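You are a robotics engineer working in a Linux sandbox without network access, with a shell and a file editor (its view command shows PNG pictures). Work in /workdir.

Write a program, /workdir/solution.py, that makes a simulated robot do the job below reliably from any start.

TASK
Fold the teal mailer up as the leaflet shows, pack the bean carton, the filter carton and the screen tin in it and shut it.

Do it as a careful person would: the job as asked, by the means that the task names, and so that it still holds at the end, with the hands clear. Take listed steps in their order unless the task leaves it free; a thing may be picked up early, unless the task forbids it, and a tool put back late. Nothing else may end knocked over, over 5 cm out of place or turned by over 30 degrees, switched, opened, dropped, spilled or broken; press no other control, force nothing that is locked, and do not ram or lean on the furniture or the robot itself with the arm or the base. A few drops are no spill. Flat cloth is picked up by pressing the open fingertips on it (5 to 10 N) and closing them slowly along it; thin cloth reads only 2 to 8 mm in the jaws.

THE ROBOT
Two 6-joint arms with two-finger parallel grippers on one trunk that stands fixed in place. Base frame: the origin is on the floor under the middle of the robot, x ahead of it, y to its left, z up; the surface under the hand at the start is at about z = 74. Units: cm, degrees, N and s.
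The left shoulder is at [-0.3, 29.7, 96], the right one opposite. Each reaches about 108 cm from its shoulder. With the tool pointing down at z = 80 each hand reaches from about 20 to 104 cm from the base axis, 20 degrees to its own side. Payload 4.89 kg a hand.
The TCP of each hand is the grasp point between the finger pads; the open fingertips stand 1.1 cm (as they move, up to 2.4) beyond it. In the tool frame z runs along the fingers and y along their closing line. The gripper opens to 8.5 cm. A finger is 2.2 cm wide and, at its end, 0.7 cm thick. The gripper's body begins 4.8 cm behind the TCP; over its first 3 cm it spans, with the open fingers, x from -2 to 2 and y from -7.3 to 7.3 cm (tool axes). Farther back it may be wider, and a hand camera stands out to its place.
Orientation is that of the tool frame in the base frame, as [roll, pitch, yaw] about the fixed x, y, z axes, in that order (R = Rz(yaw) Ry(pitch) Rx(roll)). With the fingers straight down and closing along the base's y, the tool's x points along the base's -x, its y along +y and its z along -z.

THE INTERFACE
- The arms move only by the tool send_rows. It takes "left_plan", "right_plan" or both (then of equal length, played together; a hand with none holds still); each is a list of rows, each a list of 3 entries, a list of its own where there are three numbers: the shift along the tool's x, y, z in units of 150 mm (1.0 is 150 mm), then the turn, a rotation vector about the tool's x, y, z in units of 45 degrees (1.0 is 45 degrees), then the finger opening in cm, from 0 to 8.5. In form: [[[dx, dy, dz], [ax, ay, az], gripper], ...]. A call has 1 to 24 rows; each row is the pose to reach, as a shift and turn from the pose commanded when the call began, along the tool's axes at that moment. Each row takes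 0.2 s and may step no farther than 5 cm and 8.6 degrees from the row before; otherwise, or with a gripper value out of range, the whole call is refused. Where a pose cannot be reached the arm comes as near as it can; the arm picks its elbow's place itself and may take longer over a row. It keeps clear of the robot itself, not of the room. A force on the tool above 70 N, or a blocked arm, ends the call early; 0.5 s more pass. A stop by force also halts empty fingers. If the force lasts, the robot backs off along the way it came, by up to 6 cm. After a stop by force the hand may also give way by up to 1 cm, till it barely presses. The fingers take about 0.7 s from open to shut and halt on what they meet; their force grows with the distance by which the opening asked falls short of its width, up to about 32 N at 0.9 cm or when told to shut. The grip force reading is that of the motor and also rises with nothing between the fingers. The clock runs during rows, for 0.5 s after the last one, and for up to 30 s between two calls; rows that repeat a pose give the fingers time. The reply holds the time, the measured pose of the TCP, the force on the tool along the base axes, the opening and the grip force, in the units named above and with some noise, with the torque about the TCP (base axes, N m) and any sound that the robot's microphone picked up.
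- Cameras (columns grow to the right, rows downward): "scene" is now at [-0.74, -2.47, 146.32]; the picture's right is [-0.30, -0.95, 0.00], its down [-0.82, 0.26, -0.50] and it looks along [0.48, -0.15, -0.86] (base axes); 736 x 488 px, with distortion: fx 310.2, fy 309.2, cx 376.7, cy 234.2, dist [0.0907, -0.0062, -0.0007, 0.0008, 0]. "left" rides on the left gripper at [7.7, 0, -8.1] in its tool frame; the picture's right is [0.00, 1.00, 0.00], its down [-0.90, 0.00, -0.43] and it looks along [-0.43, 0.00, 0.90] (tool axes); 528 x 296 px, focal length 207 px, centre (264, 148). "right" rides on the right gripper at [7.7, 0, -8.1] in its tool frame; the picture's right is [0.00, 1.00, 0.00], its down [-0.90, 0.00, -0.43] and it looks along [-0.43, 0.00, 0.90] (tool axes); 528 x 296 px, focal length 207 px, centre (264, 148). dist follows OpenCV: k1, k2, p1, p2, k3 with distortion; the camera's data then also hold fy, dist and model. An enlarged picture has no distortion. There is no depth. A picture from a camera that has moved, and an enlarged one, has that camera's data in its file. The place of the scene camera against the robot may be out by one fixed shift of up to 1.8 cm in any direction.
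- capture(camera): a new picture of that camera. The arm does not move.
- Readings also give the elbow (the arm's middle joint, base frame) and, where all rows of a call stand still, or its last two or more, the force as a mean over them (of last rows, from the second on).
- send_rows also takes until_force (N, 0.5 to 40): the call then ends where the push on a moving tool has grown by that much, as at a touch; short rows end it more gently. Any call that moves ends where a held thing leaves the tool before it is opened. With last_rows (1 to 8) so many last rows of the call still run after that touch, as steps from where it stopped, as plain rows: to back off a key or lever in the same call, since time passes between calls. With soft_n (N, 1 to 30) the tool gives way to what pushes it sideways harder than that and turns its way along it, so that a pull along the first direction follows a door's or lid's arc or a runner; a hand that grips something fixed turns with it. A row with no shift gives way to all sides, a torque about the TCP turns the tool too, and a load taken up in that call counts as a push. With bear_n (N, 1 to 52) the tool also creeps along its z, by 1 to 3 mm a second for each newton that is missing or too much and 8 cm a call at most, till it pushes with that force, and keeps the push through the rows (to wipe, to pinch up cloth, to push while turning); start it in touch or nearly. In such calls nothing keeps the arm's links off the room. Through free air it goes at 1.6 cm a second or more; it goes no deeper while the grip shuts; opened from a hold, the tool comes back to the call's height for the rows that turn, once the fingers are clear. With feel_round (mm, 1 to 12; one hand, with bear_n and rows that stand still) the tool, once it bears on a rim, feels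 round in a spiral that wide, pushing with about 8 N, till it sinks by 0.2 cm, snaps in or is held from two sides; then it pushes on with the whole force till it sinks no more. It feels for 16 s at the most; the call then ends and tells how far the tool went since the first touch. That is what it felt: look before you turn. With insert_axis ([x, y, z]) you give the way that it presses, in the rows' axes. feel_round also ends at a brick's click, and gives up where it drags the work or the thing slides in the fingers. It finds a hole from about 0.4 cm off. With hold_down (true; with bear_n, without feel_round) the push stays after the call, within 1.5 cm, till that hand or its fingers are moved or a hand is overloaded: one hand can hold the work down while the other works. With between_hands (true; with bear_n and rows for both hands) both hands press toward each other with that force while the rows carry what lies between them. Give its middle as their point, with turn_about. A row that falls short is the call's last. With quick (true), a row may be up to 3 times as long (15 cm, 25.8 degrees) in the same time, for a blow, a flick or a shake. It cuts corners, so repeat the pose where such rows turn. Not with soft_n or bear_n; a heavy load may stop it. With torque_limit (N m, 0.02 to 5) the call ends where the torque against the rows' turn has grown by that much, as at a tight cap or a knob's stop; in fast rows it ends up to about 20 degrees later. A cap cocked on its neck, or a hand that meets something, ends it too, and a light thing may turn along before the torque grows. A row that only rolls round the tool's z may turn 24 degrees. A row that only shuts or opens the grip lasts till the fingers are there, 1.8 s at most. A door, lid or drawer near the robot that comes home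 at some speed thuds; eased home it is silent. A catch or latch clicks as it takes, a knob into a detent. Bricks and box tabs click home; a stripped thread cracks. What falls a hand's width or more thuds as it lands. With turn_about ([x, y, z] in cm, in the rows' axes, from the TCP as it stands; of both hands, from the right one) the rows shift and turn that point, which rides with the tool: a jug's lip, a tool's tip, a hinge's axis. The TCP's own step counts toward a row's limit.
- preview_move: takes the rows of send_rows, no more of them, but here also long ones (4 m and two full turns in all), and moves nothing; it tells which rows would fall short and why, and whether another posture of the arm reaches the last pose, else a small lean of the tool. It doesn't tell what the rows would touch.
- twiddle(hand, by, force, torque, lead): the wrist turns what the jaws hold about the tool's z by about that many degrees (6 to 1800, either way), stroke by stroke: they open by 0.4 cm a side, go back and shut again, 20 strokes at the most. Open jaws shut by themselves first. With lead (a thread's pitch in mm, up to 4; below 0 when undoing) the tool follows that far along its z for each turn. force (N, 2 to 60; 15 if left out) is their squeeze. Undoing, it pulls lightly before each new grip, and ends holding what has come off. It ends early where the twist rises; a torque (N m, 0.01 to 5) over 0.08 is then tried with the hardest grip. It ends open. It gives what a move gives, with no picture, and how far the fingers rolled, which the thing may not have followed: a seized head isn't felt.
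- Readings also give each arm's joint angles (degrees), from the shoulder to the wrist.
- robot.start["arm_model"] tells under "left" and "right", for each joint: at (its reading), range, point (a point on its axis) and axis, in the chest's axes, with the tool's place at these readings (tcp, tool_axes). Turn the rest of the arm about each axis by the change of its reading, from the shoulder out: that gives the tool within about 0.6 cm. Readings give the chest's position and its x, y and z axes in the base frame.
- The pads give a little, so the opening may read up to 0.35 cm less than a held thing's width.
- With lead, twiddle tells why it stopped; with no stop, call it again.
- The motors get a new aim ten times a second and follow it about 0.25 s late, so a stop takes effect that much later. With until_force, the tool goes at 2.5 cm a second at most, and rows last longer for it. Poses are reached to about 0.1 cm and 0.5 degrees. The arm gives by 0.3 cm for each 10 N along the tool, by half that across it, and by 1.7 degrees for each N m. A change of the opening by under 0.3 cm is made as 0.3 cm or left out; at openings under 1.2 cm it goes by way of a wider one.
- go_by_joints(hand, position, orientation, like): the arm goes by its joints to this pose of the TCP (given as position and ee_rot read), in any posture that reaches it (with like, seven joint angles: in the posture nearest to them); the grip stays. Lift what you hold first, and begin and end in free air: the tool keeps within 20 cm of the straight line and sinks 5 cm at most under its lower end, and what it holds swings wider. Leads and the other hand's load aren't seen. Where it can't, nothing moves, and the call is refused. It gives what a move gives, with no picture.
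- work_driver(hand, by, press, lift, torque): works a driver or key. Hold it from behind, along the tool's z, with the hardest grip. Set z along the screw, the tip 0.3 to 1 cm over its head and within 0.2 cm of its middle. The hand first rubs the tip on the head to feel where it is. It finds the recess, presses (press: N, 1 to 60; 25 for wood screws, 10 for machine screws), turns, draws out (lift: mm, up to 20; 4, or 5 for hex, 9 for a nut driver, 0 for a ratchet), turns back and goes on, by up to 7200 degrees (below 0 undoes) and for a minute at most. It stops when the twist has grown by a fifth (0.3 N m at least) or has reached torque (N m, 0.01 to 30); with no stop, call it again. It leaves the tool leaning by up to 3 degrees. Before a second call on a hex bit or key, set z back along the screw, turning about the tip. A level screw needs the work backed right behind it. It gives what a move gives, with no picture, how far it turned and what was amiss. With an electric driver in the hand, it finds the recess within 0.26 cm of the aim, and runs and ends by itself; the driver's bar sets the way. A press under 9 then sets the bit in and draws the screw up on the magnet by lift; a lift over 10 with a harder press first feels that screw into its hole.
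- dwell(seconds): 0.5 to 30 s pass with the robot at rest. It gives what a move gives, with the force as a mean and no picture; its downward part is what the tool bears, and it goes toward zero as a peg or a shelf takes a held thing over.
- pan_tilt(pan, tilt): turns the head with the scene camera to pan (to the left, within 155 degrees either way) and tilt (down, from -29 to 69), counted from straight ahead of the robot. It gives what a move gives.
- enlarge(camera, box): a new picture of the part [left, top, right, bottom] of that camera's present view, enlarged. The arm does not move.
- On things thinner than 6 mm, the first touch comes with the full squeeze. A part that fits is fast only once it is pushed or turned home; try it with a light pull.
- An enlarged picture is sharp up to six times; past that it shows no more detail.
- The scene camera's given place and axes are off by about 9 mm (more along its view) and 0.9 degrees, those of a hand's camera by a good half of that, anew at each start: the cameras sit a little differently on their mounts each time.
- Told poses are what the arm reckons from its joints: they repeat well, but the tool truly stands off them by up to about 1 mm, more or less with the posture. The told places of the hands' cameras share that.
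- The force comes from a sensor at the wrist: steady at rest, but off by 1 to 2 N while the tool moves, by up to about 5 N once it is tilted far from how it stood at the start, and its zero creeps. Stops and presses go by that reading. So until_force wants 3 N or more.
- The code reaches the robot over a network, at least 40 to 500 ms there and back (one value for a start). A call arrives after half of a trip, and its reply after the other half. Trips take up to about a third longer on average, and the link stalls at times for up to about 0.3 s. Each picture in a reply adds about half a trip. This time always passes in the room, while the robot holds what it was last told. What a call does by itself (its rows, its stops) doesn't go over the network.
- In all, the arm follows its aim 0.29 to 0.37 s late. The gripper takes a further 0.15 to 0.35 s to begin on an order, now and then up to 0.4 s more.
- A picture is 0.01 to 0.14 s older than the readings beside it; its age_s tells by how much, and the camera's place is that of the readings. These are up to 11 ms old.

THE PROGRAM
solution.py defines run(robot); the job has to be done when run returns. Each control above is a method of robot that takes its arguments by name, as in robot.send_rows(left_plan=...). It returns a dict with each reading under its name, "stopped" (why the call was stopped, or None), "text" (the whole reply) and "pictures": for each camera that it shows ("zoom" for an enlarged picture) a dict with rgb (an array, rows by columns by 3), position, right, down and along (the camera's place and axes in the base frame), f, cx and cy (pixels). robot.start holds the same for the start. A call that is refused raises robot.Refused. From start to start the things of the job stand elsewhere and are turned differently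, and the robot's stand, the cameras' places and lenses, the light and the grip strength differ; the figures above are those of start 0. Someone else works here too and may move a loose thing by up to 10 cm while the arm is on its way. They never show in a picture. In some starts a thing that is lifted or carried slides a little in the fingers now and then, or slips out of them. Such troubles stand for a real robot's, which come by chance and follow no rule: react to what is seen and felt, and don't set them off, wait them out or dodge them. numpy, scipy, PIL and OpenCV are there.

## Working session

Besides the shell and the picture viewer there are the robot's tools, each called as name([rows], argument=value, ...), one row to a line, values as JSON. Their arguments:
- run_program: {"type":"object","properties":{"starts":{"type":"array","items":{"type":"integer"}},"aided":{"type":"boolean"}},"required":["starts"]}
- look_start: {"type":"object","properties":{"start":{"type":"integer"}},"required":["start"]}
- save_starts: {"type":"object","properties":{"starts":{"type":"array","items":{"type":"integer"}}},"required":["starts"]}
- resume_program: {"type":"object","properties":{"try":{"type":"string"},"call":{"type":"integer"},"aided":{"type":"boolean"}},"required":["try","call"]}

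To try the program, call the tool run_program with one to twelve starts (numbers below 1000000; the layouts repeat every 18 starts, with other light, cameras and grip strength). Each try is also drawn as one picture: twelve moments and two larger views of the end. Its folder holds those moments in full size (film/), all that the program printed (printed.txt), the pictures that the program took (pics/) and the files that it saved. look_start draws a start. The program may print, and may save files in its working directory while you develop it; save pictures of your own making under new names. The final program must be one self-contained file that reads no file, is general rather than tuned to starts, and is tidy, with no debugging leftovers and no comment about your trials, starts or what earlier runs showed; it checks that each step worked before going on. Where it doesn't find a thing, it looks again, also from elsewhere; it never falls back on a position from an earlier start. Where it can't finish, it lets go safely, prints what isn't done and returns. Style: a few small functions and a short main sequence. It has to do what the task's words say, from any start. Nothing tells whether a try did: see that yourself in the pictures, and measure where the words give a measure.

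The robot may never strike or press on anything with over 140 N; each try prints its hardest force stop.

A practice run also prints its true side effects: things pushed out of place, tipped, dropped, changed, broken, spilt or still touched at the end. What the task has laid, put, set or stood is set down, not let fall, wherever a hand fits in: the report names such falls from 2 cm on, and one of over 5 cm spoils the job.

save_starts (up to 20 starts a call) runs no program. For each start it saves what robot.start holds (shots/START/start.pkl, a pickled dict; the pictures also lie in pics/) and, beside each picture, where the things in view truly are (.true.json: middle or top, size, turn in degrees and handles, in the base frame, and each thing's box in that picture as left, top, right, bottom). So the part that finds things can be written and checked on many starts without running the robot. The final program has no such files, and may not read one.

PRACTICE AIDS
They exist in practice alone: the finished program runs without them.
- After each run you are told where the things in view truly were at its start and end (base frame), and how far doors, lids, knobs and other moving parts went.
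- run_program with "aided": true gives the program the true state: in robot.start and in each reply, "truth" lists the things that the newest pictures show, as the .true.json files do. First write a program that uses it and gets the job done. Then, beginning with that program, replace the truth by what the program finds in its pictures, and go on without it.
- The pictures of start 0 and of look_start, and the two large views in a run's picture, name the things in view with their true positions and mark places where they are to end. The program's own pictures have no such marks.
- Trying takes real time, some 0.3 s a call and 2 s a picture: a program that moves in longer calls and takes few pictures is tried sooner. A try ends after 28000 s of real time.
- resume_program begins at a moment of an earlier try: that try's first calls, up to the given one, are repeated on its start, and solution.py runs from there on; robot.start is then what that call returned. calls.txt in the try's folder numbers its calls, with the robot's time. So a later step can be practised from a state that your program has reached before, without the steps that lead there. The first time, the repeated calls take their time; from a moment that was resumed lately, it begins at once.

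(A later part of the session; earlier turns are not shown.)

```bash
cd /workdir; cat src/a_head.py src/a2_poses.py src/b_things.py src/c_eyes.py
```

```text
"""Fold the teal mailer, pack the two cartons and the tin in it and shut it.

Units are cm, degrees and N. The mailer's frame has its origin on the table under the middle
of the mailer's floor, with x toward the lid and y to the left. A pose of a hand is
(position, orientation, opening); a place of a thing is (x, y, z, yaw) in the base frame.
"""
import re
from collections import namedtuple

import cv2
import numpy as np
from scipy.optimize import least_squares
from scipy.spatial.transform import Rotation

X, Y, Z = np.eye(3)
TABLE = 74.0
SIDE = {'left': 1, 'right': -1}
OTHER = {'left': 'right', 'right': 'left'}


class Missed(Exception):
    """A step did not have its effect."""


def need(fact, otherwise):
    if not fact:
        raise Missed(otherwise)


# ---------------------------------------------------------------- geometry

def vec(*values):
    return np.array(values, float)


def unit(v):
    return np.asarray(v, float) / np.linalg.norm(v)


def sin(deg):
    return np.sin(np.radians(deg))


def cos(deg):
    return np.cos(np.radians(deg))


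def turn(axis, deg):
    return Rotation.from_rotvec(unit(axis) * deg, degrees=True).as_matrix()


def placed(points, place):
    return np.asarray(points, float) @ turn(Z, place[3]).T + place[:3]


def prism(outline, height):
    return np.array([(x, y, z) for x, y in outline for z in (0, height)], float)


def block(length, width, height):
    return prism([(x * length / 2, y * width / 2) for x in (-1, 1) for y in (-1, 1)], height)


def mirrored(outline):
    return [(x, -y) for x, y in outline]


Pose = namedtuple('Pose', 'at axes gap')


def aim(along, camera):
    """Tool axes with the fingers along one direction and the hand's camera toward another."""
    z = unit(along)
    x = unit(camera - z * (camera @ z))
    return np.column_stack([x, np.cross(z, x), z])


def lean(way, deg, camera=-X):
    """Tool axes with the fingers down and the wrist leaning that way."""
    return aim(-Z * cos(deg) - unit(way) * sin(deg), camera)


DOWN = aim(-Z, -X)


def tip_reach(gap):
    """How far the fingertips stand beyond the TCP at this opening."""
    return np.sqrt(5.75 ** 2 - (gap / 2 - 0.57) ** 2) - 3.3


def tips_at(point, axes, gap, dx=0.0, dy=0.0, dz=0.0):
    """The pose that puts the spot (dx, dy, dz) from the middle of the fingertips at the point."""
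    return Pose(np.asarray(point, float) - axes @ vec(dx, dy, tip_reach(gap) + dz), axes, gap)


def against(point, normal, axes, gap, finger=0):
    """The pose in which a fingertip (0: both, shut) touches the plane through the point."""
    if finger:
        corners = [(-0.4, 0), (0.4, 0), (1.1 * finger, -0.7)]
    else:
        corners = [(-0.8, 0), (0.8, 0), (-1.5, -0.7), (1.5, -0.7)]
    depth = max(-normal @ axes @ vec(x, y, z) for x in (-1.1, 1.1) for y, z in corners)
    return tips_at(point + depth * normal, axes, gap, dy=finger * (gap / 2 + 0.4))


def moved(pose, by):
    return pose._replace(at=pose.at + by)


def backed(pose, by):
    return moved(pose, -by * pose.axes[:, 2])


def opened(pose, gap):
    return pose._replace(gap=gap)


def swung(pose, point, axis, deg):
    swing = turn(axis, deg)
    return Pose(vec(*point) + swing @ (pose.at - point), swing @ pose.axes, pose.gap)


# ---------------------------------------------------------------- the things

Shape = namedtuple('Shape', 'colour solids')
Item = namedtuple('Item', 'name width height half_turn shape')


def panel(*half):
    """A panel of the flat blank that lies across its middle line."""
    return [prism(list(half) + mirrored(half), 0.3)]


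def panels(*outline):
    """A left panel of the flat blank and its twin on the right."""
    return [prism(outline, 0.3), prism(mirrored(outline), 0.3)]


EAR = [(6.2, 9.5), (12.9, 9.5), (12.8, 12.3), (11.3, 14.8), (6.2, 14.8)]
STRIPS = panels((-6, 9.8), (6, 9.8), (6, 17.1), (-6, 17.1)) + panels((-5.55, 17.1), (5.55, 17.1), (5.25, 24.7), (-5.25, 24.7))
FRONT = panel((-13.1, 9.5), (-5.9, 9.5)) + panels(*[(-x, y) for x, y in EAR])
BACK = (panel((5.9, 8.7), (24.67, 8.7)) + panel((24.67, 8), (30, 8), (31.1, 6.5)) + panels(*EAR)
        + panels((13.5, 8.7), (23.9, 8.7), (21.6, 14.8), (18.3, 14.9), (16.6, 14), (14.4, 11.6)))

# The parts of the mailer whose pose is certain at each stage.
BLANK = Shape('teal', FRONT + STRIPS + BACK)
FRONT_UP = Shape('teal', STRIPS + BACK)
WALLS_UP = Shape('teal', STRIPS)
BOX = Shape('teal', [block(12.1, 19.9, 7.6)])
ONE_SIDE_UP = Shape('teal', STRIPS[::2] + [block(12.1, 19.9, 7.6)])

DISC = [(2.8 * cos(a), 2.8 * sin(a)) for a in range(0, 360, 20)]
ITEMS = (Item('bean carton', 5.5, 1.9, 90, Shape('red', [block(9.5, 5.5, 1.9)])),
         Item('filter carton', 5.2, 1.7, 90, Shape('yellow', [block(7.5, 5.2, 1.7)])),
         Item('screen tin', 5.6, 1.7, 0, Shape('blue', [prism(DISC, 1.7)])))


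# ---------------------------------------------------------------- seeing

WOOD = vec(180, 130, 78)
MOUNT_ERROR = {'scene': (2.0, 1.0), 'left': (0.5, 0.5), 'right': (0.5, 0.5)}
# Tests on log(red / green) and log(blue / green) of a balanced picture.
COLOURS = {'teal': lambda r, b: (r < 0.02) & (b < -0.1) & (b > -0.7),
           'red': lambda r, b: r + 0.36 * b > 0.32,
           'yellow': lambda r, b: (r + 0.36 * b < 0.05) & (b < -0.58) & (r > -0.2),
           'blue': lambda r, b: (b > -0.14) & (r > -0.33) & (r < 0.4)}


def white_balance(rgb):
    """Channel gains that give the table's wood its standard colour."""
    hsv = cv2.cvtColor(np.float32(rgb) / 255, cv2.COLOR_RGB2HSV)
    wood = rgb[(hsv[..., 0] > 15) & (hsv[..., 0] < 65) & (hsv[..., 1] > 0.3) & (hsv[..., 2] > 0.1)]
    return WOOD / np.median(wood, axis=0) if len(wood) else np.ones(3)


class View:
    """A picture with its camera; mount is that camera's error (shift and turn, in its own axes)."""

    def __init__(self, camera, picture, mount, gains):
        self.camera, self.picture, self.mount = camera, picture, mount
        self.axes = np.column_stack([picture[name] for name in ('right', 'down', 'along')])
        rgb = cv2.GaussianBlur(np.float32(picture['rgb'] * gains), (0, 0), 1.0) + 4
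        chroma = np.log(rgb[..., 0] / rgb[..., 1]), np.log(rgb[..., 2] / rgb[..., 1])
        self.masks = {name: np.pad(np.int8(test(*chroma) & (rgb.max(-1) > 25)) * 2 - 1, 1) for name, test in COLOURS.items()}

    def project(self, points, mount=None):
        """Pixels of the points, and the pixels that a centimetre spans there."""
        pic, mount = self.picture, self.mount if mount is None else mount
        seen = ((points - pic['position']) @ self.axes - mount[:3]) @ Rotation.from_rotvec(mount[3:], degrees=True).as_matrix()
        depth = np.maximum(seen[..., 2:], 1.0)
        flat = seen[..., :2] / depth
        r2 = np.minimum((flat ** 2).sum(-1, keepdims=True), 4.0)
        k1, k2 = pic.get('dist', (0, 0))[:2]
        focal = vec(pic['f'], pic.get('fy', pic['f']))
        return vec(pic['cx'], pic['cy']) + focal * flat * (1 + k1 * r2 + k2 * r2 ** 2), pic['f'] / depth

    def shows(self, colour, pixels):
        """1 where a pixel has the colour, -1 where it has another, 0 outside the picture."""
        mask = self.masks[colour]
        column, row = (np.clip(pixels[..., i] + 1, 0, mask.shape[1 - i] - 1).astype(int) for i in (0, 1))
        return mask[row, column]

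    def outline(self, shape, place, spacing):
        """Points of the shape along its outline in this view, and the outward directions in the picture."""
        points, normals = [np.zeros((0, 3))], [np.zeros((0, 2))]
        for solid in shape.solids:
            pixels = self.project(placed(solid, place))[0]
            hull = cv2.convexHull(np.float32(pixels), returnPoints=False).ravel()
            for a, b in zip(hull, np.roll(hull, -1)):
                count = int(round(np.linalg.norm(solid[b] - solid[a]) / spacing))
                along = unit(pixels[b] - pixels[a])
                points.append(solid[a] + np.outer(np.arange(count) + 0.5, solid[b] - solid[a]) / max(count, 1))
                normals.append(np.tile((along[1], -along[0]), (count, 1)))
        return np.vstack(points), np.vstack(normals)

    def edges(self, shape, place, within):
        """Outline points that have an edge of the shape's colour near them, with that edge's pixel and normal."""
        points, normals = self.outline(shape, place, 0.6)
        pixels, scale = self.project(placed(points, place))
        span = normals * np.maximum(within * scale, 2.5)
        profile = self.shows(shape.colour, pixels[:, None] + np.linspace(-1, 1, 41)[:, None] * span[:, None])
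        good = (profile[:, :5] > 0).all(1) & (profile[:, -5:] < 0).all(1) & ((np.diff(profile) != 0).sum(1) == 1)
        return points[good], (pixels + profile.mean(1, keepdims=True) * span)[good], normals[good]

    def misfit(self, edges, place, mount=None):
        points, found, normals = edges
        pixels, scale = self.project(placed(points, place), mount)
        return ((pixels - found) / scale * normals).sum(1)


def search(views, shape, guess, span, turn_span, turn_step):
    """The place near the guess at which most of the shape's outline is seen, to the centimetre."""
    shifts = np.array([(x, y, 0) for x in range(-span, span + 1) for y in range(-span, span + 1)], float)
    best = (-1, guess)
    for yaw in np.arange(-turn_span, turn_span + 1, turn_step):
        place, score = guess + vec(0, 0, 0, yaw), np.zeros(len(shifts))
        for view in views:
            points, normals = view.outline(shape, place, 1.2)
            pixels, scale = view.project(placed(points, place) + shifts[:, None])
            step = 0.8 * scale * normals
            score += ((view.shows(shape.colour, pixels - step) > 0) & (view.shows(shape.colour, pixels + step) < 0)).sum(1)
        if score.max() > best[0]:
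            near_best = shifts[score >= 0.95 * score.max()]
            top = shifts[score.argmax()]
            best = (score.max(), place + np.r_[near_best[np.abs(near_best - top).max(1) <= 1].mean(0), 0])
    return best[1]


def refine(views, shape, place, slack=(2, 2, 0.01, 6), calibrate=(), passes=(1.4, 0.9, 0.6)):
    """Fit the place, and the mounts of the cameras to calibrate, to the edges in the views.

    Returns the place and the length of outline that the views confirm.
    """
    mounts = {view.camera: view.mount for view in views}
    start = np.concatenate([place, *[np.zeros(6) for _ in calibrate]])
    spread = np.concatenate([slack, *[np.repeat(MOUNT_ERROR[camera], 3) for camera in calibrate]])

    def misfits(state):
        trial = dict(zip(calibrate, state[4:].reshape(-1, 6)))
        return np.concatenate([view.misfit(found, state[:4], trial.get(view.camera)) for view, found in zip(views, edges)])

    state = np.concatenate([place, *[mounts[camera] for camera in calibrate]])
    for within in passes:
        edges = [view.edges(shape, state[:4], within) for view in views]
        state = least_squares(lambda s: np.r_[np.arcsinh(misfits(s) / (0.2 * within)), (s - start) / spread], state, loss='soft_l1').x
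        for camera, mount in zip(calibrate, state[4:].reshape(-1, 6)):
            mounts[camera][:] = mount
    return state[:4], 0.6 * (np.abs(misfits(state)) < 0.25).sum()
```

```bash
cd /workdir; cat src/d_rig.py src/e_fold.py
```

```text
# ---------------------------------------------------------------- the robot

class Rig:
    """The hands and the cameras. Poses go in and come out in the mailer's frame."""

    def __init__(self, robot):
        self.robot, self.last, self.clicks = robot, robot.start, 0
        self.place, self.shape = vec(0, 0, TABLE, 0), BLANK
        self.mounts, self.gains, self.scene = {camera: np.zeros(6) for camera in MOUNT_ERROR}, {}, None
        self.told = {hand: self.measured(hand, float(np.clip(self.gap(hand), 0, 8.5))) for hand in SIDE}

    def call(self, control, **arguments):
        self.last = getattr(self.robot, control)(**arguments)
        self.clicks += sum(line.count('click') for line in self.last['text'].split('\n') if line.startswith('heard'))
        trace(self, control, arguments)  # DBG
        return self.last

    def measured(self, hand, gap):
        axes = Rotation.from_euler('xyz', self.last[hand + '_ee_rot'], degrees=True).as_matrix()
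        return Pose(vec(*self.last[hand + '_position']), axes, gap)

    def sync(self, hand):
        self.told[hand] = self.measured(hand, self.told[hand].gap)

    def to_base(self, pose):
        return Pose(placed(pose.at, self.place), turn(Z, self.place[3]) @ pose.axes, pose.gap)

    def from_base(self, pose):
        back = turn(Z, -self.place[3])
        return Pose(back @ (pose.at - self.place[:3]), back @ pose.axes, pose.gap)

    def now(self, hand):
        return self.from_base(self.told[hand])

    def gap(self, hand):
        return self.last[hand + '_finger_gap']

    def force(self, hand):
        return turn(Z, -self.place[3]) @ self.last[hand + '_wrist_force']

    def rows(self, paths, step):
        """The paths cut into short steps: (index of the key pose aimed at, {hand: pose in the base frame})."""
        rows, here = [], {hand: self.told[hand] for hand in paths}
        for index, keys in enumerate(zip(*paths.values())):
            there = {hand: self.to_base(key) for hand, key in zip(paths, keys)}
            shifts = {hand: there[hand].at - here[hand].at for hand in paths}
            turns = {hand: Rotation.from_matrix(here[hand].axes.T @ there[hand].axes).as_rotvec() for hand in paths}
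            count = int(max(max(np.linalg.norm(shifts[hand]) / step, np.linalg.norm(turns[hand]) / 0.135) for hand in paths)) + 1
            for part in np.arange(1, count + 1) / count:
                rows.append((index, {hand: Pose(here[hand].at + part * shifts[hand],
                                                here[hand].axes @ Rotation.from_rotvec(part * turns[hand]).as_matrix(),
                                                there[hand].gap) for hand in paths}))
            here = there
        return rows

    def row(self, hand, pose):
        at, axes, _ = self.told[hand]
        spin = Rotation.from_matrix(axes.T @ pose.axes).as_rotvec(degrees=True)
        return [(axes.T @ (pose.at - at) / 15).tolist(), (spin / 45).tolist(), float(pose.gap)]

    def play(self, paths, step=4.0, **options):
        """Move the hands through their key poses. Tells whether a touch or a lost load ended the move."""
        rows = self.rows(paths, step)
        for first in range(0, len(rows), 24):
            part = rows[first:first + 24]
            why = self.call('send_rows', **{hand + '_plan': [self.row(hand, row[hand]) for _, row in part] for hand in paths}, **options)['stopped']
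            number = re.search(r'row (\d+)', why or '')
            index, reached = part[min(int(number.group(1)), len(part)) - 1 if number else -1]
            self.told.update(reached)
            for hand in paths:
                strayed = np.linalg.norm(self.told[hand].at - self.last[hand + '_position']) > 0.3
                if why or 'bear_n' in options or strayed and np.linalg.norm(self.force(hand)) < 2.5:
                    self.sync(hand)
            if why and 'left the tool' in why:
                return self.play({hand: keys[index:] for hand, keys in paths.items()}, step, **options)
            if why:
                need('until_force' in options and 'as was asked' in why, why)
                return True
        return False

    def go(self, hand, *keys, **options):
        return self.play({hand: keys}, **options)

    def shift(self, hand, by, **options):
        return self.go(hand, moved(self.now(hand), by), **options)

    def grip(self, hand, gap):
        """Open or shut the fingers and return the opening that they come to."""
        self.go(hand, opened(self.now(hand), gap))
        self.shift(hand, 0)
        return self.gap(hand)

    def wait(self, seconds):
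        self.call('dwell', seconds=seconds)

    def view(self, camera, picture):
        if camera not in self.gains:
            self.gains[camera] = white_balance(picture['rgb'])
        return View(camera, picture, self.mounts[camera], self.gains[camera])

    def look(self, camera):
        return self.view(camera, self.call('capture', camera=camera)['pictures'][camera])

    def zoom(self, middle, radius):
        """The scene camera's view of what lies within the radius about a point of the base frame."""
        size = vec(*self.scene.picture['rgb'].shape[1::-1])
        pixel, scale = self.scene.project(middle[:3])
        half = size / 2 * min(1.0, 2 * radius * scale[0] / size[1])
        pixel = np.clip(pixel, half, size - half)
        box = [int(edge) for edge in (*(pixel - half), *(pixel + half))]
        return self.view('scene', self.call('enlarge', camera='scene', box=box)['pictures']['zoom'])


def watching(hand, height=28.0):
    """Beside the mailer, with the hand's camera turned toward it."""
    return tips_at((2, 19 * SIDE[hand], height), aim(-Z, SIDE[hand] * Y), 6.0)


def stand_clear(rig):
    """Let go, draw both hands back the way they point and bring them beside the mailer."""
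    for hand in SIDE:
        if rig.now(hand).at[2] < 20:
            let_go(rig, hand, min(8.5, rig.gap(hand) + 2.0))
    rig.play({hand: [watching(hand)] for hand in SIDE})


def let_go(rig, hand, gap=3.0, back=9.0):
    rig.go(hand, opened(rig.now(hand), gap))
    rig.go(hand, backed(rig.now(hand), back))


def survey(rig):
    """Find the flat blank and calibrate all three cameras on it."""
    for pan in (None, 0, 25, -25):
        if pan is not None:
            rig.call('pan_tilt', pan=pan, tilt=55)
        rig.mounts['scene'][:] = 0
        rig.scene = rig.look('scene')
        rig.place, seen = refine([rig.scene], BLANK, search([rig.scene], BLANK, vec(47, 12, TABLE, 0), 26, 42, 3), calibrate=['scene'])
        if seen > 110:
            break
    need(seen > 110, 'the flat mailer is not in sight')
    close_up, views = rig.zoom(placed(8 * X, rig.place), 30), []
    for poses in ({hand: tips_at((2, 17 * side, 30), DOWN, 8.5) for hand, side in SIDE.items()},
                  {hand: tips_at((10, 17 * side, 30), aim(-Z, side * Y), 8.5) for hand, side in SIDE.items()}):
        rig.play({hand: [pose] for hand, pose in poses.items()})
        views += [rig.look(hand) for hand in SIDE]
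    place, _ = refine(views, BLANK, search(views, BLANK, rig.place, 4, 3, 3), calibrate=list(SIDE))
    rig.mounts['scene'][:3] += close_up.axes.T @ (place - rig.place)[:3]
    rig.place, seen = refine(views + [close_up], BLANK, place, calibrate=list(MOUNT_ERROR))
    note(rig, f'survey {rig.place} seen {seen:.0f} each {[round(refine([v], BLANK, rig.place)[1]) for v in views + [close_up]]} mounts {rig.mounts}', True)  # DBG
    need(seen > 400, 'the views of the mailer disagree')


def find_mailer(rig):
    for hand in SIDE:
        rig.sync(hand)
    views = [rig.zoom(rig.place, 30)] + [rig.look(hand) for hand in SIDE]
    place, seen = refine(views, rig.shape, search(views, rig.shape, rig.place, 11, 15, 3))
    note(rig, f'mailer {place} seen {seen:.0f} each {[(q[0][[0, 1, 3]] - place[[0, 1, 3]], round(q[1])) for q in [refine([v], rig.shape, place) for v in views]]}', True)  # DBG
    need(seen > 35, 'the mailer is not in sight')
    rig.place = place


def come_over(rig, hand, pose):
    """Bring one hand behind its pose and the other beside the mailer, and see where the mailer is now."""
    rig.play({hand: [backed(pose, 14)], OTHER[hand]: [watching(OTHER[hand])]})
    find_mailer(rig)


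def take_hold(rig, hand, pose, thickness, what):
    """Pinch a wall of the mailer, coming in along the fingers."""
    come_over(rig, hand, pose)
    rig.go(hand, backed(pose, 8), pose)
    need(abs(rig.grip(hand, 0) - thickness) < 0.6 * thickness, f'the fingers missed the {what}')


# ---------------------------------------------------------------- front and back wall

class Flap:
    """An edge of the flat blank that two open fingertips swing up about a crease."""

    def __init__(self, hinge, spot, normal, gap, first):
        self.hinge, self.axis = vec(hinge, 0, 0.15), -np.sign(hinge) * Y
        self.spot, self.out, self.gap = vec(*spot, 0), unit(normal), gap
        self.along, self.apart = np.cross(self.out, Z), gap + 1.6
        self.first = first * np.sign(self.along[1])

    def pose(self, swing, slant, depth=0.0, inset=0.0, roll=0.0, yaw=0.0, on=0):
        """slant: lean from the card's normal; depth: tips past the edge; on: the finger meant (1 first, -1 second)."""
        facing = np.sign(self.out[0])
        upright = aim(-Z, -facing * self.out)
        axes = turn(self.along, -slant) @ turn(Z, -yaw * self.first) @ turn(self.out, -roll * self.first) @ upright
        aside = on * self.first * self.apart / 2
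        point = self.spot + aside * self.along - inset * self.out - depth * (Z * cos(min(slant, 90)) + self.out * sin(min(slant, 90)))
        pose = tips_at(point, axes, self.gap, 1.1 * facing, aside * np.sign(upright[:, 1] @ self.along))
        return swung(pose, self.hinge, self.axis, swing)


FRONT_EDGE = Flap(-5.9, (-13.1, -5.3), -X, 5.0, 1)
WING_EDGE = Flap(5.9, (22.6, 12.05), (0.937, 0.35, 0), 3.2, -1)


def pin_floor(rig, hand, pose):
    come_over(rig, hand, moved(pose, 3 * Z))
    rig.go(hand, moved(pose, 8 * Z), moved(pose, 1.2 * Z))
    rig.shift(hand, -2.5 * Z, until_force=4)
    rig.go(hand, *[rig.now(hand)] * 8, bear_n=30, hold_down=True)


def unpin_floor(rig, hand):
    rig.shift(hand, 3.5 * Z)
    rig.sync(hand)
    rig.shift(hand, 10 * Z)


def lean_on(rig, hand, way, force):
    """Move that way till the fingers press on an edge with the force. Tells whether they met one."""
    rest = rig.force(hand)
    for distance in (1.8, 1.0):
        rig.shift(hand, distance * way, until_force=4)
        rig.shift(hand, 0.25 * way)
        push = (rest - rig.force(hand)) @ way
        if push > 3:
            rig.shift(hand, np.clip((force - push) / 25, -0.2, 0.2) * way)
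            return True
    return False


def get_under(rig, hand, flap, swing, force):
    """Lift the edge by the friction of one fingertip, then roll the other one in under it."""
    beside = flap.pose(0, 0, inset=-0.8, yaw=4, on=1)
    rig.go(hand, moved(beside, 12 * Z), moved(beside, 0.7 * Z))
    if rig.shift(hand, -1.3 * Z, until_force=3):
        rig.shift(hand, 0.06 * Z)
    else:
        rig.go(hand, beside)
    if not lean_on(rig, hand, -flap.out, force):
        return
    give = force / 25
    offset = rig.now(hand).at - flap.pose(0, 0, inset=give, yaw=4, on=1).at
    note(rig, f'edge offset {offset}', True)  # DBG
    roll = np.degrees(1.2 / flap.apart)

    def lifted(angle, share=1.0, **twist):
        return moved(flap.pose(angle, angle, inset=share * give, **twist), offset)

    rig.go(hand, *[lifted(angle, yaw=4, on=1) for angle in np.linspace(0, swing, 6)[1:]])
    rig.go(hand, *[lifted(swing, yaw=y, roll=r * roll, on=1) for y, r in ((4, 0.33), (4, 0.67), (4, 1), (2, 1), (0, 1))],
           *[lifted(swing, 0.8, yaw=y, roll=r * roll, on=-1, depth=1.2) for y, r in ((-2, 1), (-4, 1), (-4, 0.5), (-4, 0))],
           lifted(swing, 0.6, on=-1, depth=1.2))


def crease(rig, hand, poses, what):
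    """Bend a wall far past upright and hold it there, so that it stays up."""
    rest = rig.force(hand)
    rig.go(hand, *poses)
    need(np.linalg.norm(rig.force(hand) - rest) > 4, f'the {what} did not come up')
    rig.wait(9)


def fold_front(rig):
    def push(angle):
        return FRONT_EDGE.pose(angle, angle + min(20, angle - 18), 1.5)

    pin_floor(rig, 'left', tips_at((2.5, 3.0, 0.3), lean(X, 35), 8.5, dx=-1.1))
    get_under(rig, 'right', FRONT_EDGE, 18, 9.5)
    rig.go('right', *map(push, (25, 32, 40, 50, 60, 70, 80, 90)))
    crease(rig, 'right', map(push, range(100, 151, 10)), 'front wall')
    rig.go('right', *map(push, (135, 120, 105, 90, 75)), moved(push(75), 14 * Z))
    unpin_floor(rig, 'left')
    rig.shape = FRONT_UP


def behind_back(angle):
    """Shut fingers on the outside of the back wall, which stands at that angle."""
    normal = vec(sin(angle), 0, -cos(angle))
    return against(vec(5.9 + 5.7 * cos(angle), 5.0, 0.15 + 5.7 * sin(angle)) + 0.15 * normal, normal, lean(X, 52, Y), 0)


def fold_back(rig):
    pin_floor(rig, 'right', tips_at((-3.3, 0.0, 0.3), lean(-X, 14), 7.0, dx=1.1))
    get_under(rig, 'left', WING_EDGE, 7.5, 7.5)
    rig.go('left', *[WING_EDGE.pose(a, a + min(22, 1.5 * (a - 7.5)), 1.6, 0.1) for a in (12, 18, 25, 32, *range(40, 101, 10))])
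    rig.wait(3)
    rig.go('left', *[WING_EDGE.pose(a, a + 22, 1.6) for a in (85, 70, 55, 42)])
    rig.go('left', tips_at((21, 14, 8), lean(X, 35, Y - X), 0), moved(behind_back(45), vec(1, 0, -0.5)), *map(behind_back, (45, 55, 65, 75, 90)))
    crease(rig, 'left', map(behind_back, range(100, 151, 10)), 'back wall')
    rig.go('left', *map(behind_back, (135, 120, 105, 90, 70)), moved(behind_back(70), vec(2, 0, -2.5)),
           tips_at((11, 13, 3), lean(X + Y, 52, Y), 0), tips_at((11, 22, 8), lean(Y, 20, Y), 0), moved(watching('left', 20), 5 * Y))
    unpin_floor(rig, 'right')
    rig.shape = WALLS_UP


# ---------------------------------------------------------------- ears and side walls

def on_front_wall(side):
    return opened(tips_at((-5.9, 4.5 * side, 4.3), lean(side * Y, 25, side * Y), 0), 6.0)


def slide_into_reach(rig):
    """Slide the mailer to where both hands can work all round it."""
    x, y, z, yaw = rig.place
    goal = vec(max(x, np.interp(y, [18, 28], [43, 45])), y, z, np.clip(yaw, -12, 10))
    if np.abs(goal - rig.place).max() > 1:
        take_hold(rig, 'right', on_front_wall(-1), 0.3, 'front wall')
        hold, rig.place = rig.now('right'), goal
        rig.go('right', hold, step=1.5)
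        let_go(rig, 'right', 4.0)


def behind_ear(side, end, angle):
    """The inner finger on the ear of the back (end 1) or front (-1) wall, bent in by that angle."""
    normal, along = vec(end * cos(angle), side * sin(angle), 0), vec(-end * sin(angle), side * cos(angle), 0)
    tilt, radius, height = 0, 3.6, 4.0
    if end > 0:
        tilt, radius, height = np.interp(angle, [20, 90], [33, 0]), np.interp(angle, [10, 60], [4.6, 3.6]), np.interp(angle, [0, 45], [5.0, 4.0])
    return against(vec(5.9 * end, 9.5 * side, height) + radius * along + 0.15 * normal, normal, lean(side * Y, tilt), 4.5, -side)


def fold_ears(rig, hand):
    side = SIDE[hand]
    take_hold(rig, OTHER[hand], on_front_wall(-side), 0.3, 'front wall')
    for end in (1, -1):
        first = behind_ear(side, end, -26)
        rig.go(hand, moved(first, vec(0, 6 * side, 10)), moved(first, vec(0, 4 * side, 1)), first,
               *[behind_ear(side, end, angle) for angle in (*range(0, 136, 15), 155)])
        rig.wait(7)
        last = behind_ear(side, end, 70)
        rig.go(hand, *[behind_ear(side, end, angle) for angle in (130, 110, 90)], last, moved(last, vec(0, 3 * side, 8)))
    rig.go(hand, moved(watching(hand, 14), -2 * X))
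    view = rig.look(hand)
    for end in (1, -1):
        beside_ear = placed([(7.3 * end, y * side, 0) for y in (11, 12, 13)], rig.place)
        need(view.shows('teal', view.project(beside_ear)[0]).sum() < 0, f'a {hand} ear still sticks out')
    let_go(rig, OTHER[hand], 4.0)


def under_strip(side, rise, roll=0.0, out=0.0):
    """Shut fingers under the end of the side strip, which rises at that angle from a floor rolled so far."""
    y, z = 19.6 * cos(roll) - 9.8 + 15.3 * cos(rise) + out, 19.6 * sin(roll) + 15.3 * sin(rise)
    return tips_at((-3.1, y * side, z), lean(side * Y, 25), 0, dy=-1.5 * side, dz=-2.7)


def on_strip(side, outer, top, inner, gap, tilt):
    """The inner finger on the inner wall, the strip's three creases being bent so far."""
    def way(angle):
        return vec(0, side * cos(angle), sin(angle))

    normal = way(outer + top + inner - 90)
    point = vec(-3.1, 9.8 * side, 0.15) + 7.34 * way(outer) + 0.66 * way(outer + top) + 4.5 * way(outer + top + inner)
    return against(point + 0.15 * normal, normal, lean(side * Y, tilt), gap, -side)


def astride_side(side, height, gap):
    return opened(tips_at((-3.1, 9.47 * side, height), DOWN, 1.0), gap)


def raise_strip(rig, hand):
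    """The other hand tips the mailer, so that this one gets under the strip and brings it up and over."""
    side, hold = SIDE[hand], rig.now(OTHER[hand])

    def tipped(roll):
        return swung(hold, (0, -9.8 * side, 0), side * X, roll)

    def under(roll):
        return under_strip(side, np.degrees(np.arcsin((34.9 * sin(9) - 19.6 * sin(roll)) / 15.3)), roll)

    beside, rolls = under_strip(side, 9, 9, 2.5), (7, 5, 3, 1, 0)
    rig.play({hand: [moved(beside, 12 * Z), beside, under_strip(side, 9, 9, 0.2)], OTHER[hand]: [hold, tipped(9), tipped(9)]}, step=3)
    rig.play({hand: [under(roll) for roll in rolls], OTHER[hand]: [tipped(roll) for roll in rolls]})
    rig.go(hand, *[under_strip(side, rise) for rise in (28, 36, 45, 55, 65)], on_strip(side, 78, 0, 0, 0, 25), on_strip(side, 90, 0, 0, 0, 22))
    bends = ((15, 0, 1.5, 20), (30, 0, 3, 18), (45, 0, 4.5, 16), (55, 10, 5.8, 14), (55, 25, 5.8, 12), (55, 35, 5.8, 10))
    rig.go(hand, *[on_strip(side, 90, *bend) for bend in bends])


def lock_strip(rig, hand):
    """Bring the inner wall down, lift its tabs over the floor and press them into their slots."""
    side, heard = SIDE[hand], rig.clicks
    for bend in ((65, 40, 5.8, 8), (70, 50, 5.2, 5), (75, 60, 4.4, 0), (80, 67, 3.6, 0), (85, 73, 2.8, 0), (88, 81, 1.9, 0)):
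        rig.go(hand, on_strip(side, 90, *bend))
    rig.go(hand, astride_side(side, 2.8, 1.2))
    rig.grip(hand, 0)
    for _ in range(5):
        if rig.gap(hand) > 1.15:
            rig.shift(hand, 0.45 * Z)
    need(0.7 < rig.gap(hand) <= 1.15, f'the {hand} inner wall is not down')
    for _ in range(3):
        rig.shift(hand, -2 * Z, until_force=4)
        rig.grip(hand, 2.2)
        rig.go(hand, astride_side(side, 3.3, 2.2))
        rig.grip(hand, 0)
        while rig.clicks < heard + 2 and rig.force(hand)[2] < 32 and rig.now(hand).at[2] > 4.0:
            rig.shift(hand, -0.22 * Z)
        if rig.clicks >= heard + 2:
            return rig.go(hand, astride_side(side, 3.3, 0))
    raise Missed(f'the {hand} tabs did not click home')


def on_lid(pose, wall, lid):
    """A pose at the flat lid, carried along as the back wall and the lid are bent by these angles."""
    return swung(swung(pose, (13.2, 0, 0.15), -Y, lid), (5.9, 0, 0.15), -Y, wall)


def fold_right_side(rig):
    def prop(wall, lid):
        return on_lid(WING_EDGE.pose(0, wall + lid + 25, 2.0), wall, lid)

    take_hold(rig, 'left', on_front_wall(1), 0.3, 'front wall')
    raise_strip(rig, 'right')
    let_go(rig, 'left', 4.0)
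    first = prop(64, -38)
    rig.go('left', tips_at((2, 22, 22), DOWN, 3.2), moved(first, vec(0, 9, 8)), moved(first, 7 * Y), first)
    rig.go('left', *[prop(*angles) for angles in ((72, -30), (80, -25), (86, -24), (89, -23))], step=1.5)
    lock_strip(rig, 'right')
    last = rig.now('left')
    rig.go('left', moved(last, vec(3, 9, 0)), moved(last, vec(0, 12, 8)))
    let_go(rig, 'right', back=12)
    rig.shape = ONE_SIDE_UP


def fold_left_side(rig):
    take_hold(rig, 'right', astride_side(-1, 3.5, 3.5), 0.95, 'right wall')
    raise_strip(rig, 'left')
    lock_strip(rig, 'left')
    for hand in SIDE:
        let_go(rig, hand, back=12)
    rig.shape = BOX


# ---------------------------------------------------------------- tuck flap and wings

LID = -29


def hold_side(rig, hand):
    take_hold(rig, hand, opened(tips_at((-2.0, 9.47 * SIDE[hand], 4.6), lean(-X, 15), 1.0), 3.5), 0.95, f'{hand} wall')


def on_tuck(bend, lid, gap):
    pose = opened(tips_at((27.4, 4.3, 0.15), aim(-X - Y, -X), 0), gap)
    return on_lid(swung(pose, (24.67, 0, 0.15), -Y, bend), 89.5, lid)


def fold_tuck(rig):
    hold_side(rig, 'right')
    first = on_tuck(0, LID, 7)
    rig.go('left', moved(backed(first, 7), vec(-8, 6, 5)), backed(first, 7), first)
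    need(rig.grip('left', 0) > 0.15, 'the fingers missed the tuck flap')
    rig.go('left', *[on_tuck(bend, LID - bend / 7, 0) for bend in range(15, 121, 15)])
    rig.wait(5)
    rig.go('left', *[on_tuck(bend, LID - (bend - 65) / 4, 0) for bend in (105, 90, 70)])
    let_go(rig, 'left', back=7)
    let_go(rig, 'right')


def fold_wing(rig, hand):
    """Turn the wing in a pinch, then squeeze it toward the lid between the two fingers."""
    side = SIDE[hand]
    axes = aim(-side * Y * cos(30) - X * sin(30), -X)

    def pinch(bend, gap):
        return on_lid(swung(opened(tips_at((19.0, 11.5 * side, 0.15), axes, 0), gap), (0, 8.7 * side, 0.15), side * X, bend), 89.5, LID)

    def push(bend, gap, off=0.0):
        normal = vec(0, side * sin(bend), -cos(bend))
        point = vec(19.8, side * (8.7 + 4.8 * cos(bend)), 0.15 + 4.8 * sin(bend)) + (0.15 + off) * normal
        return on_lid(against(point, normal, axes, gap, int(np.sign(axes[2, 1]))), 89.5, LID)

    def squeeze(gap):
        return on_lid(tips_at((19.8, 4.8 * side, gap / 2), axes, gap), 89.5, LID)

    hold_side(rig, OTHER[hand])
    first = backed(pinch(0, 6), 6.5)
    rig.go(hand, moved(first, vec(-5, 3 * side, 4)), first, pinch(0, 6))
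    need(rig.grip(hand, 0) > 0.15, f'the fingers missed the {hand} wing')
    rig.go(hand, *[pinch(bend, 0) for bend in (*range(15, 106, 15), 90, 75, 60)])
    let_go(rig, hand, back=6)
    rig.go(hand, backed(pinch(30, 7), 8), push(55, 7.5, 3), *[push(bend, 7.5) for bend in (60, 75, 90)], push(110, 6.0), push(130, 4.2))
    rig.go(hand, squeeze(3.0), squeeze(1.6))
    rig.wait(7)
    rig.go(hand, push(130, 4.6), push(110, 6.5), push(90, 7.5), push(90, 7.5, 6))
    let_go(rig, OTHER[hand])
```

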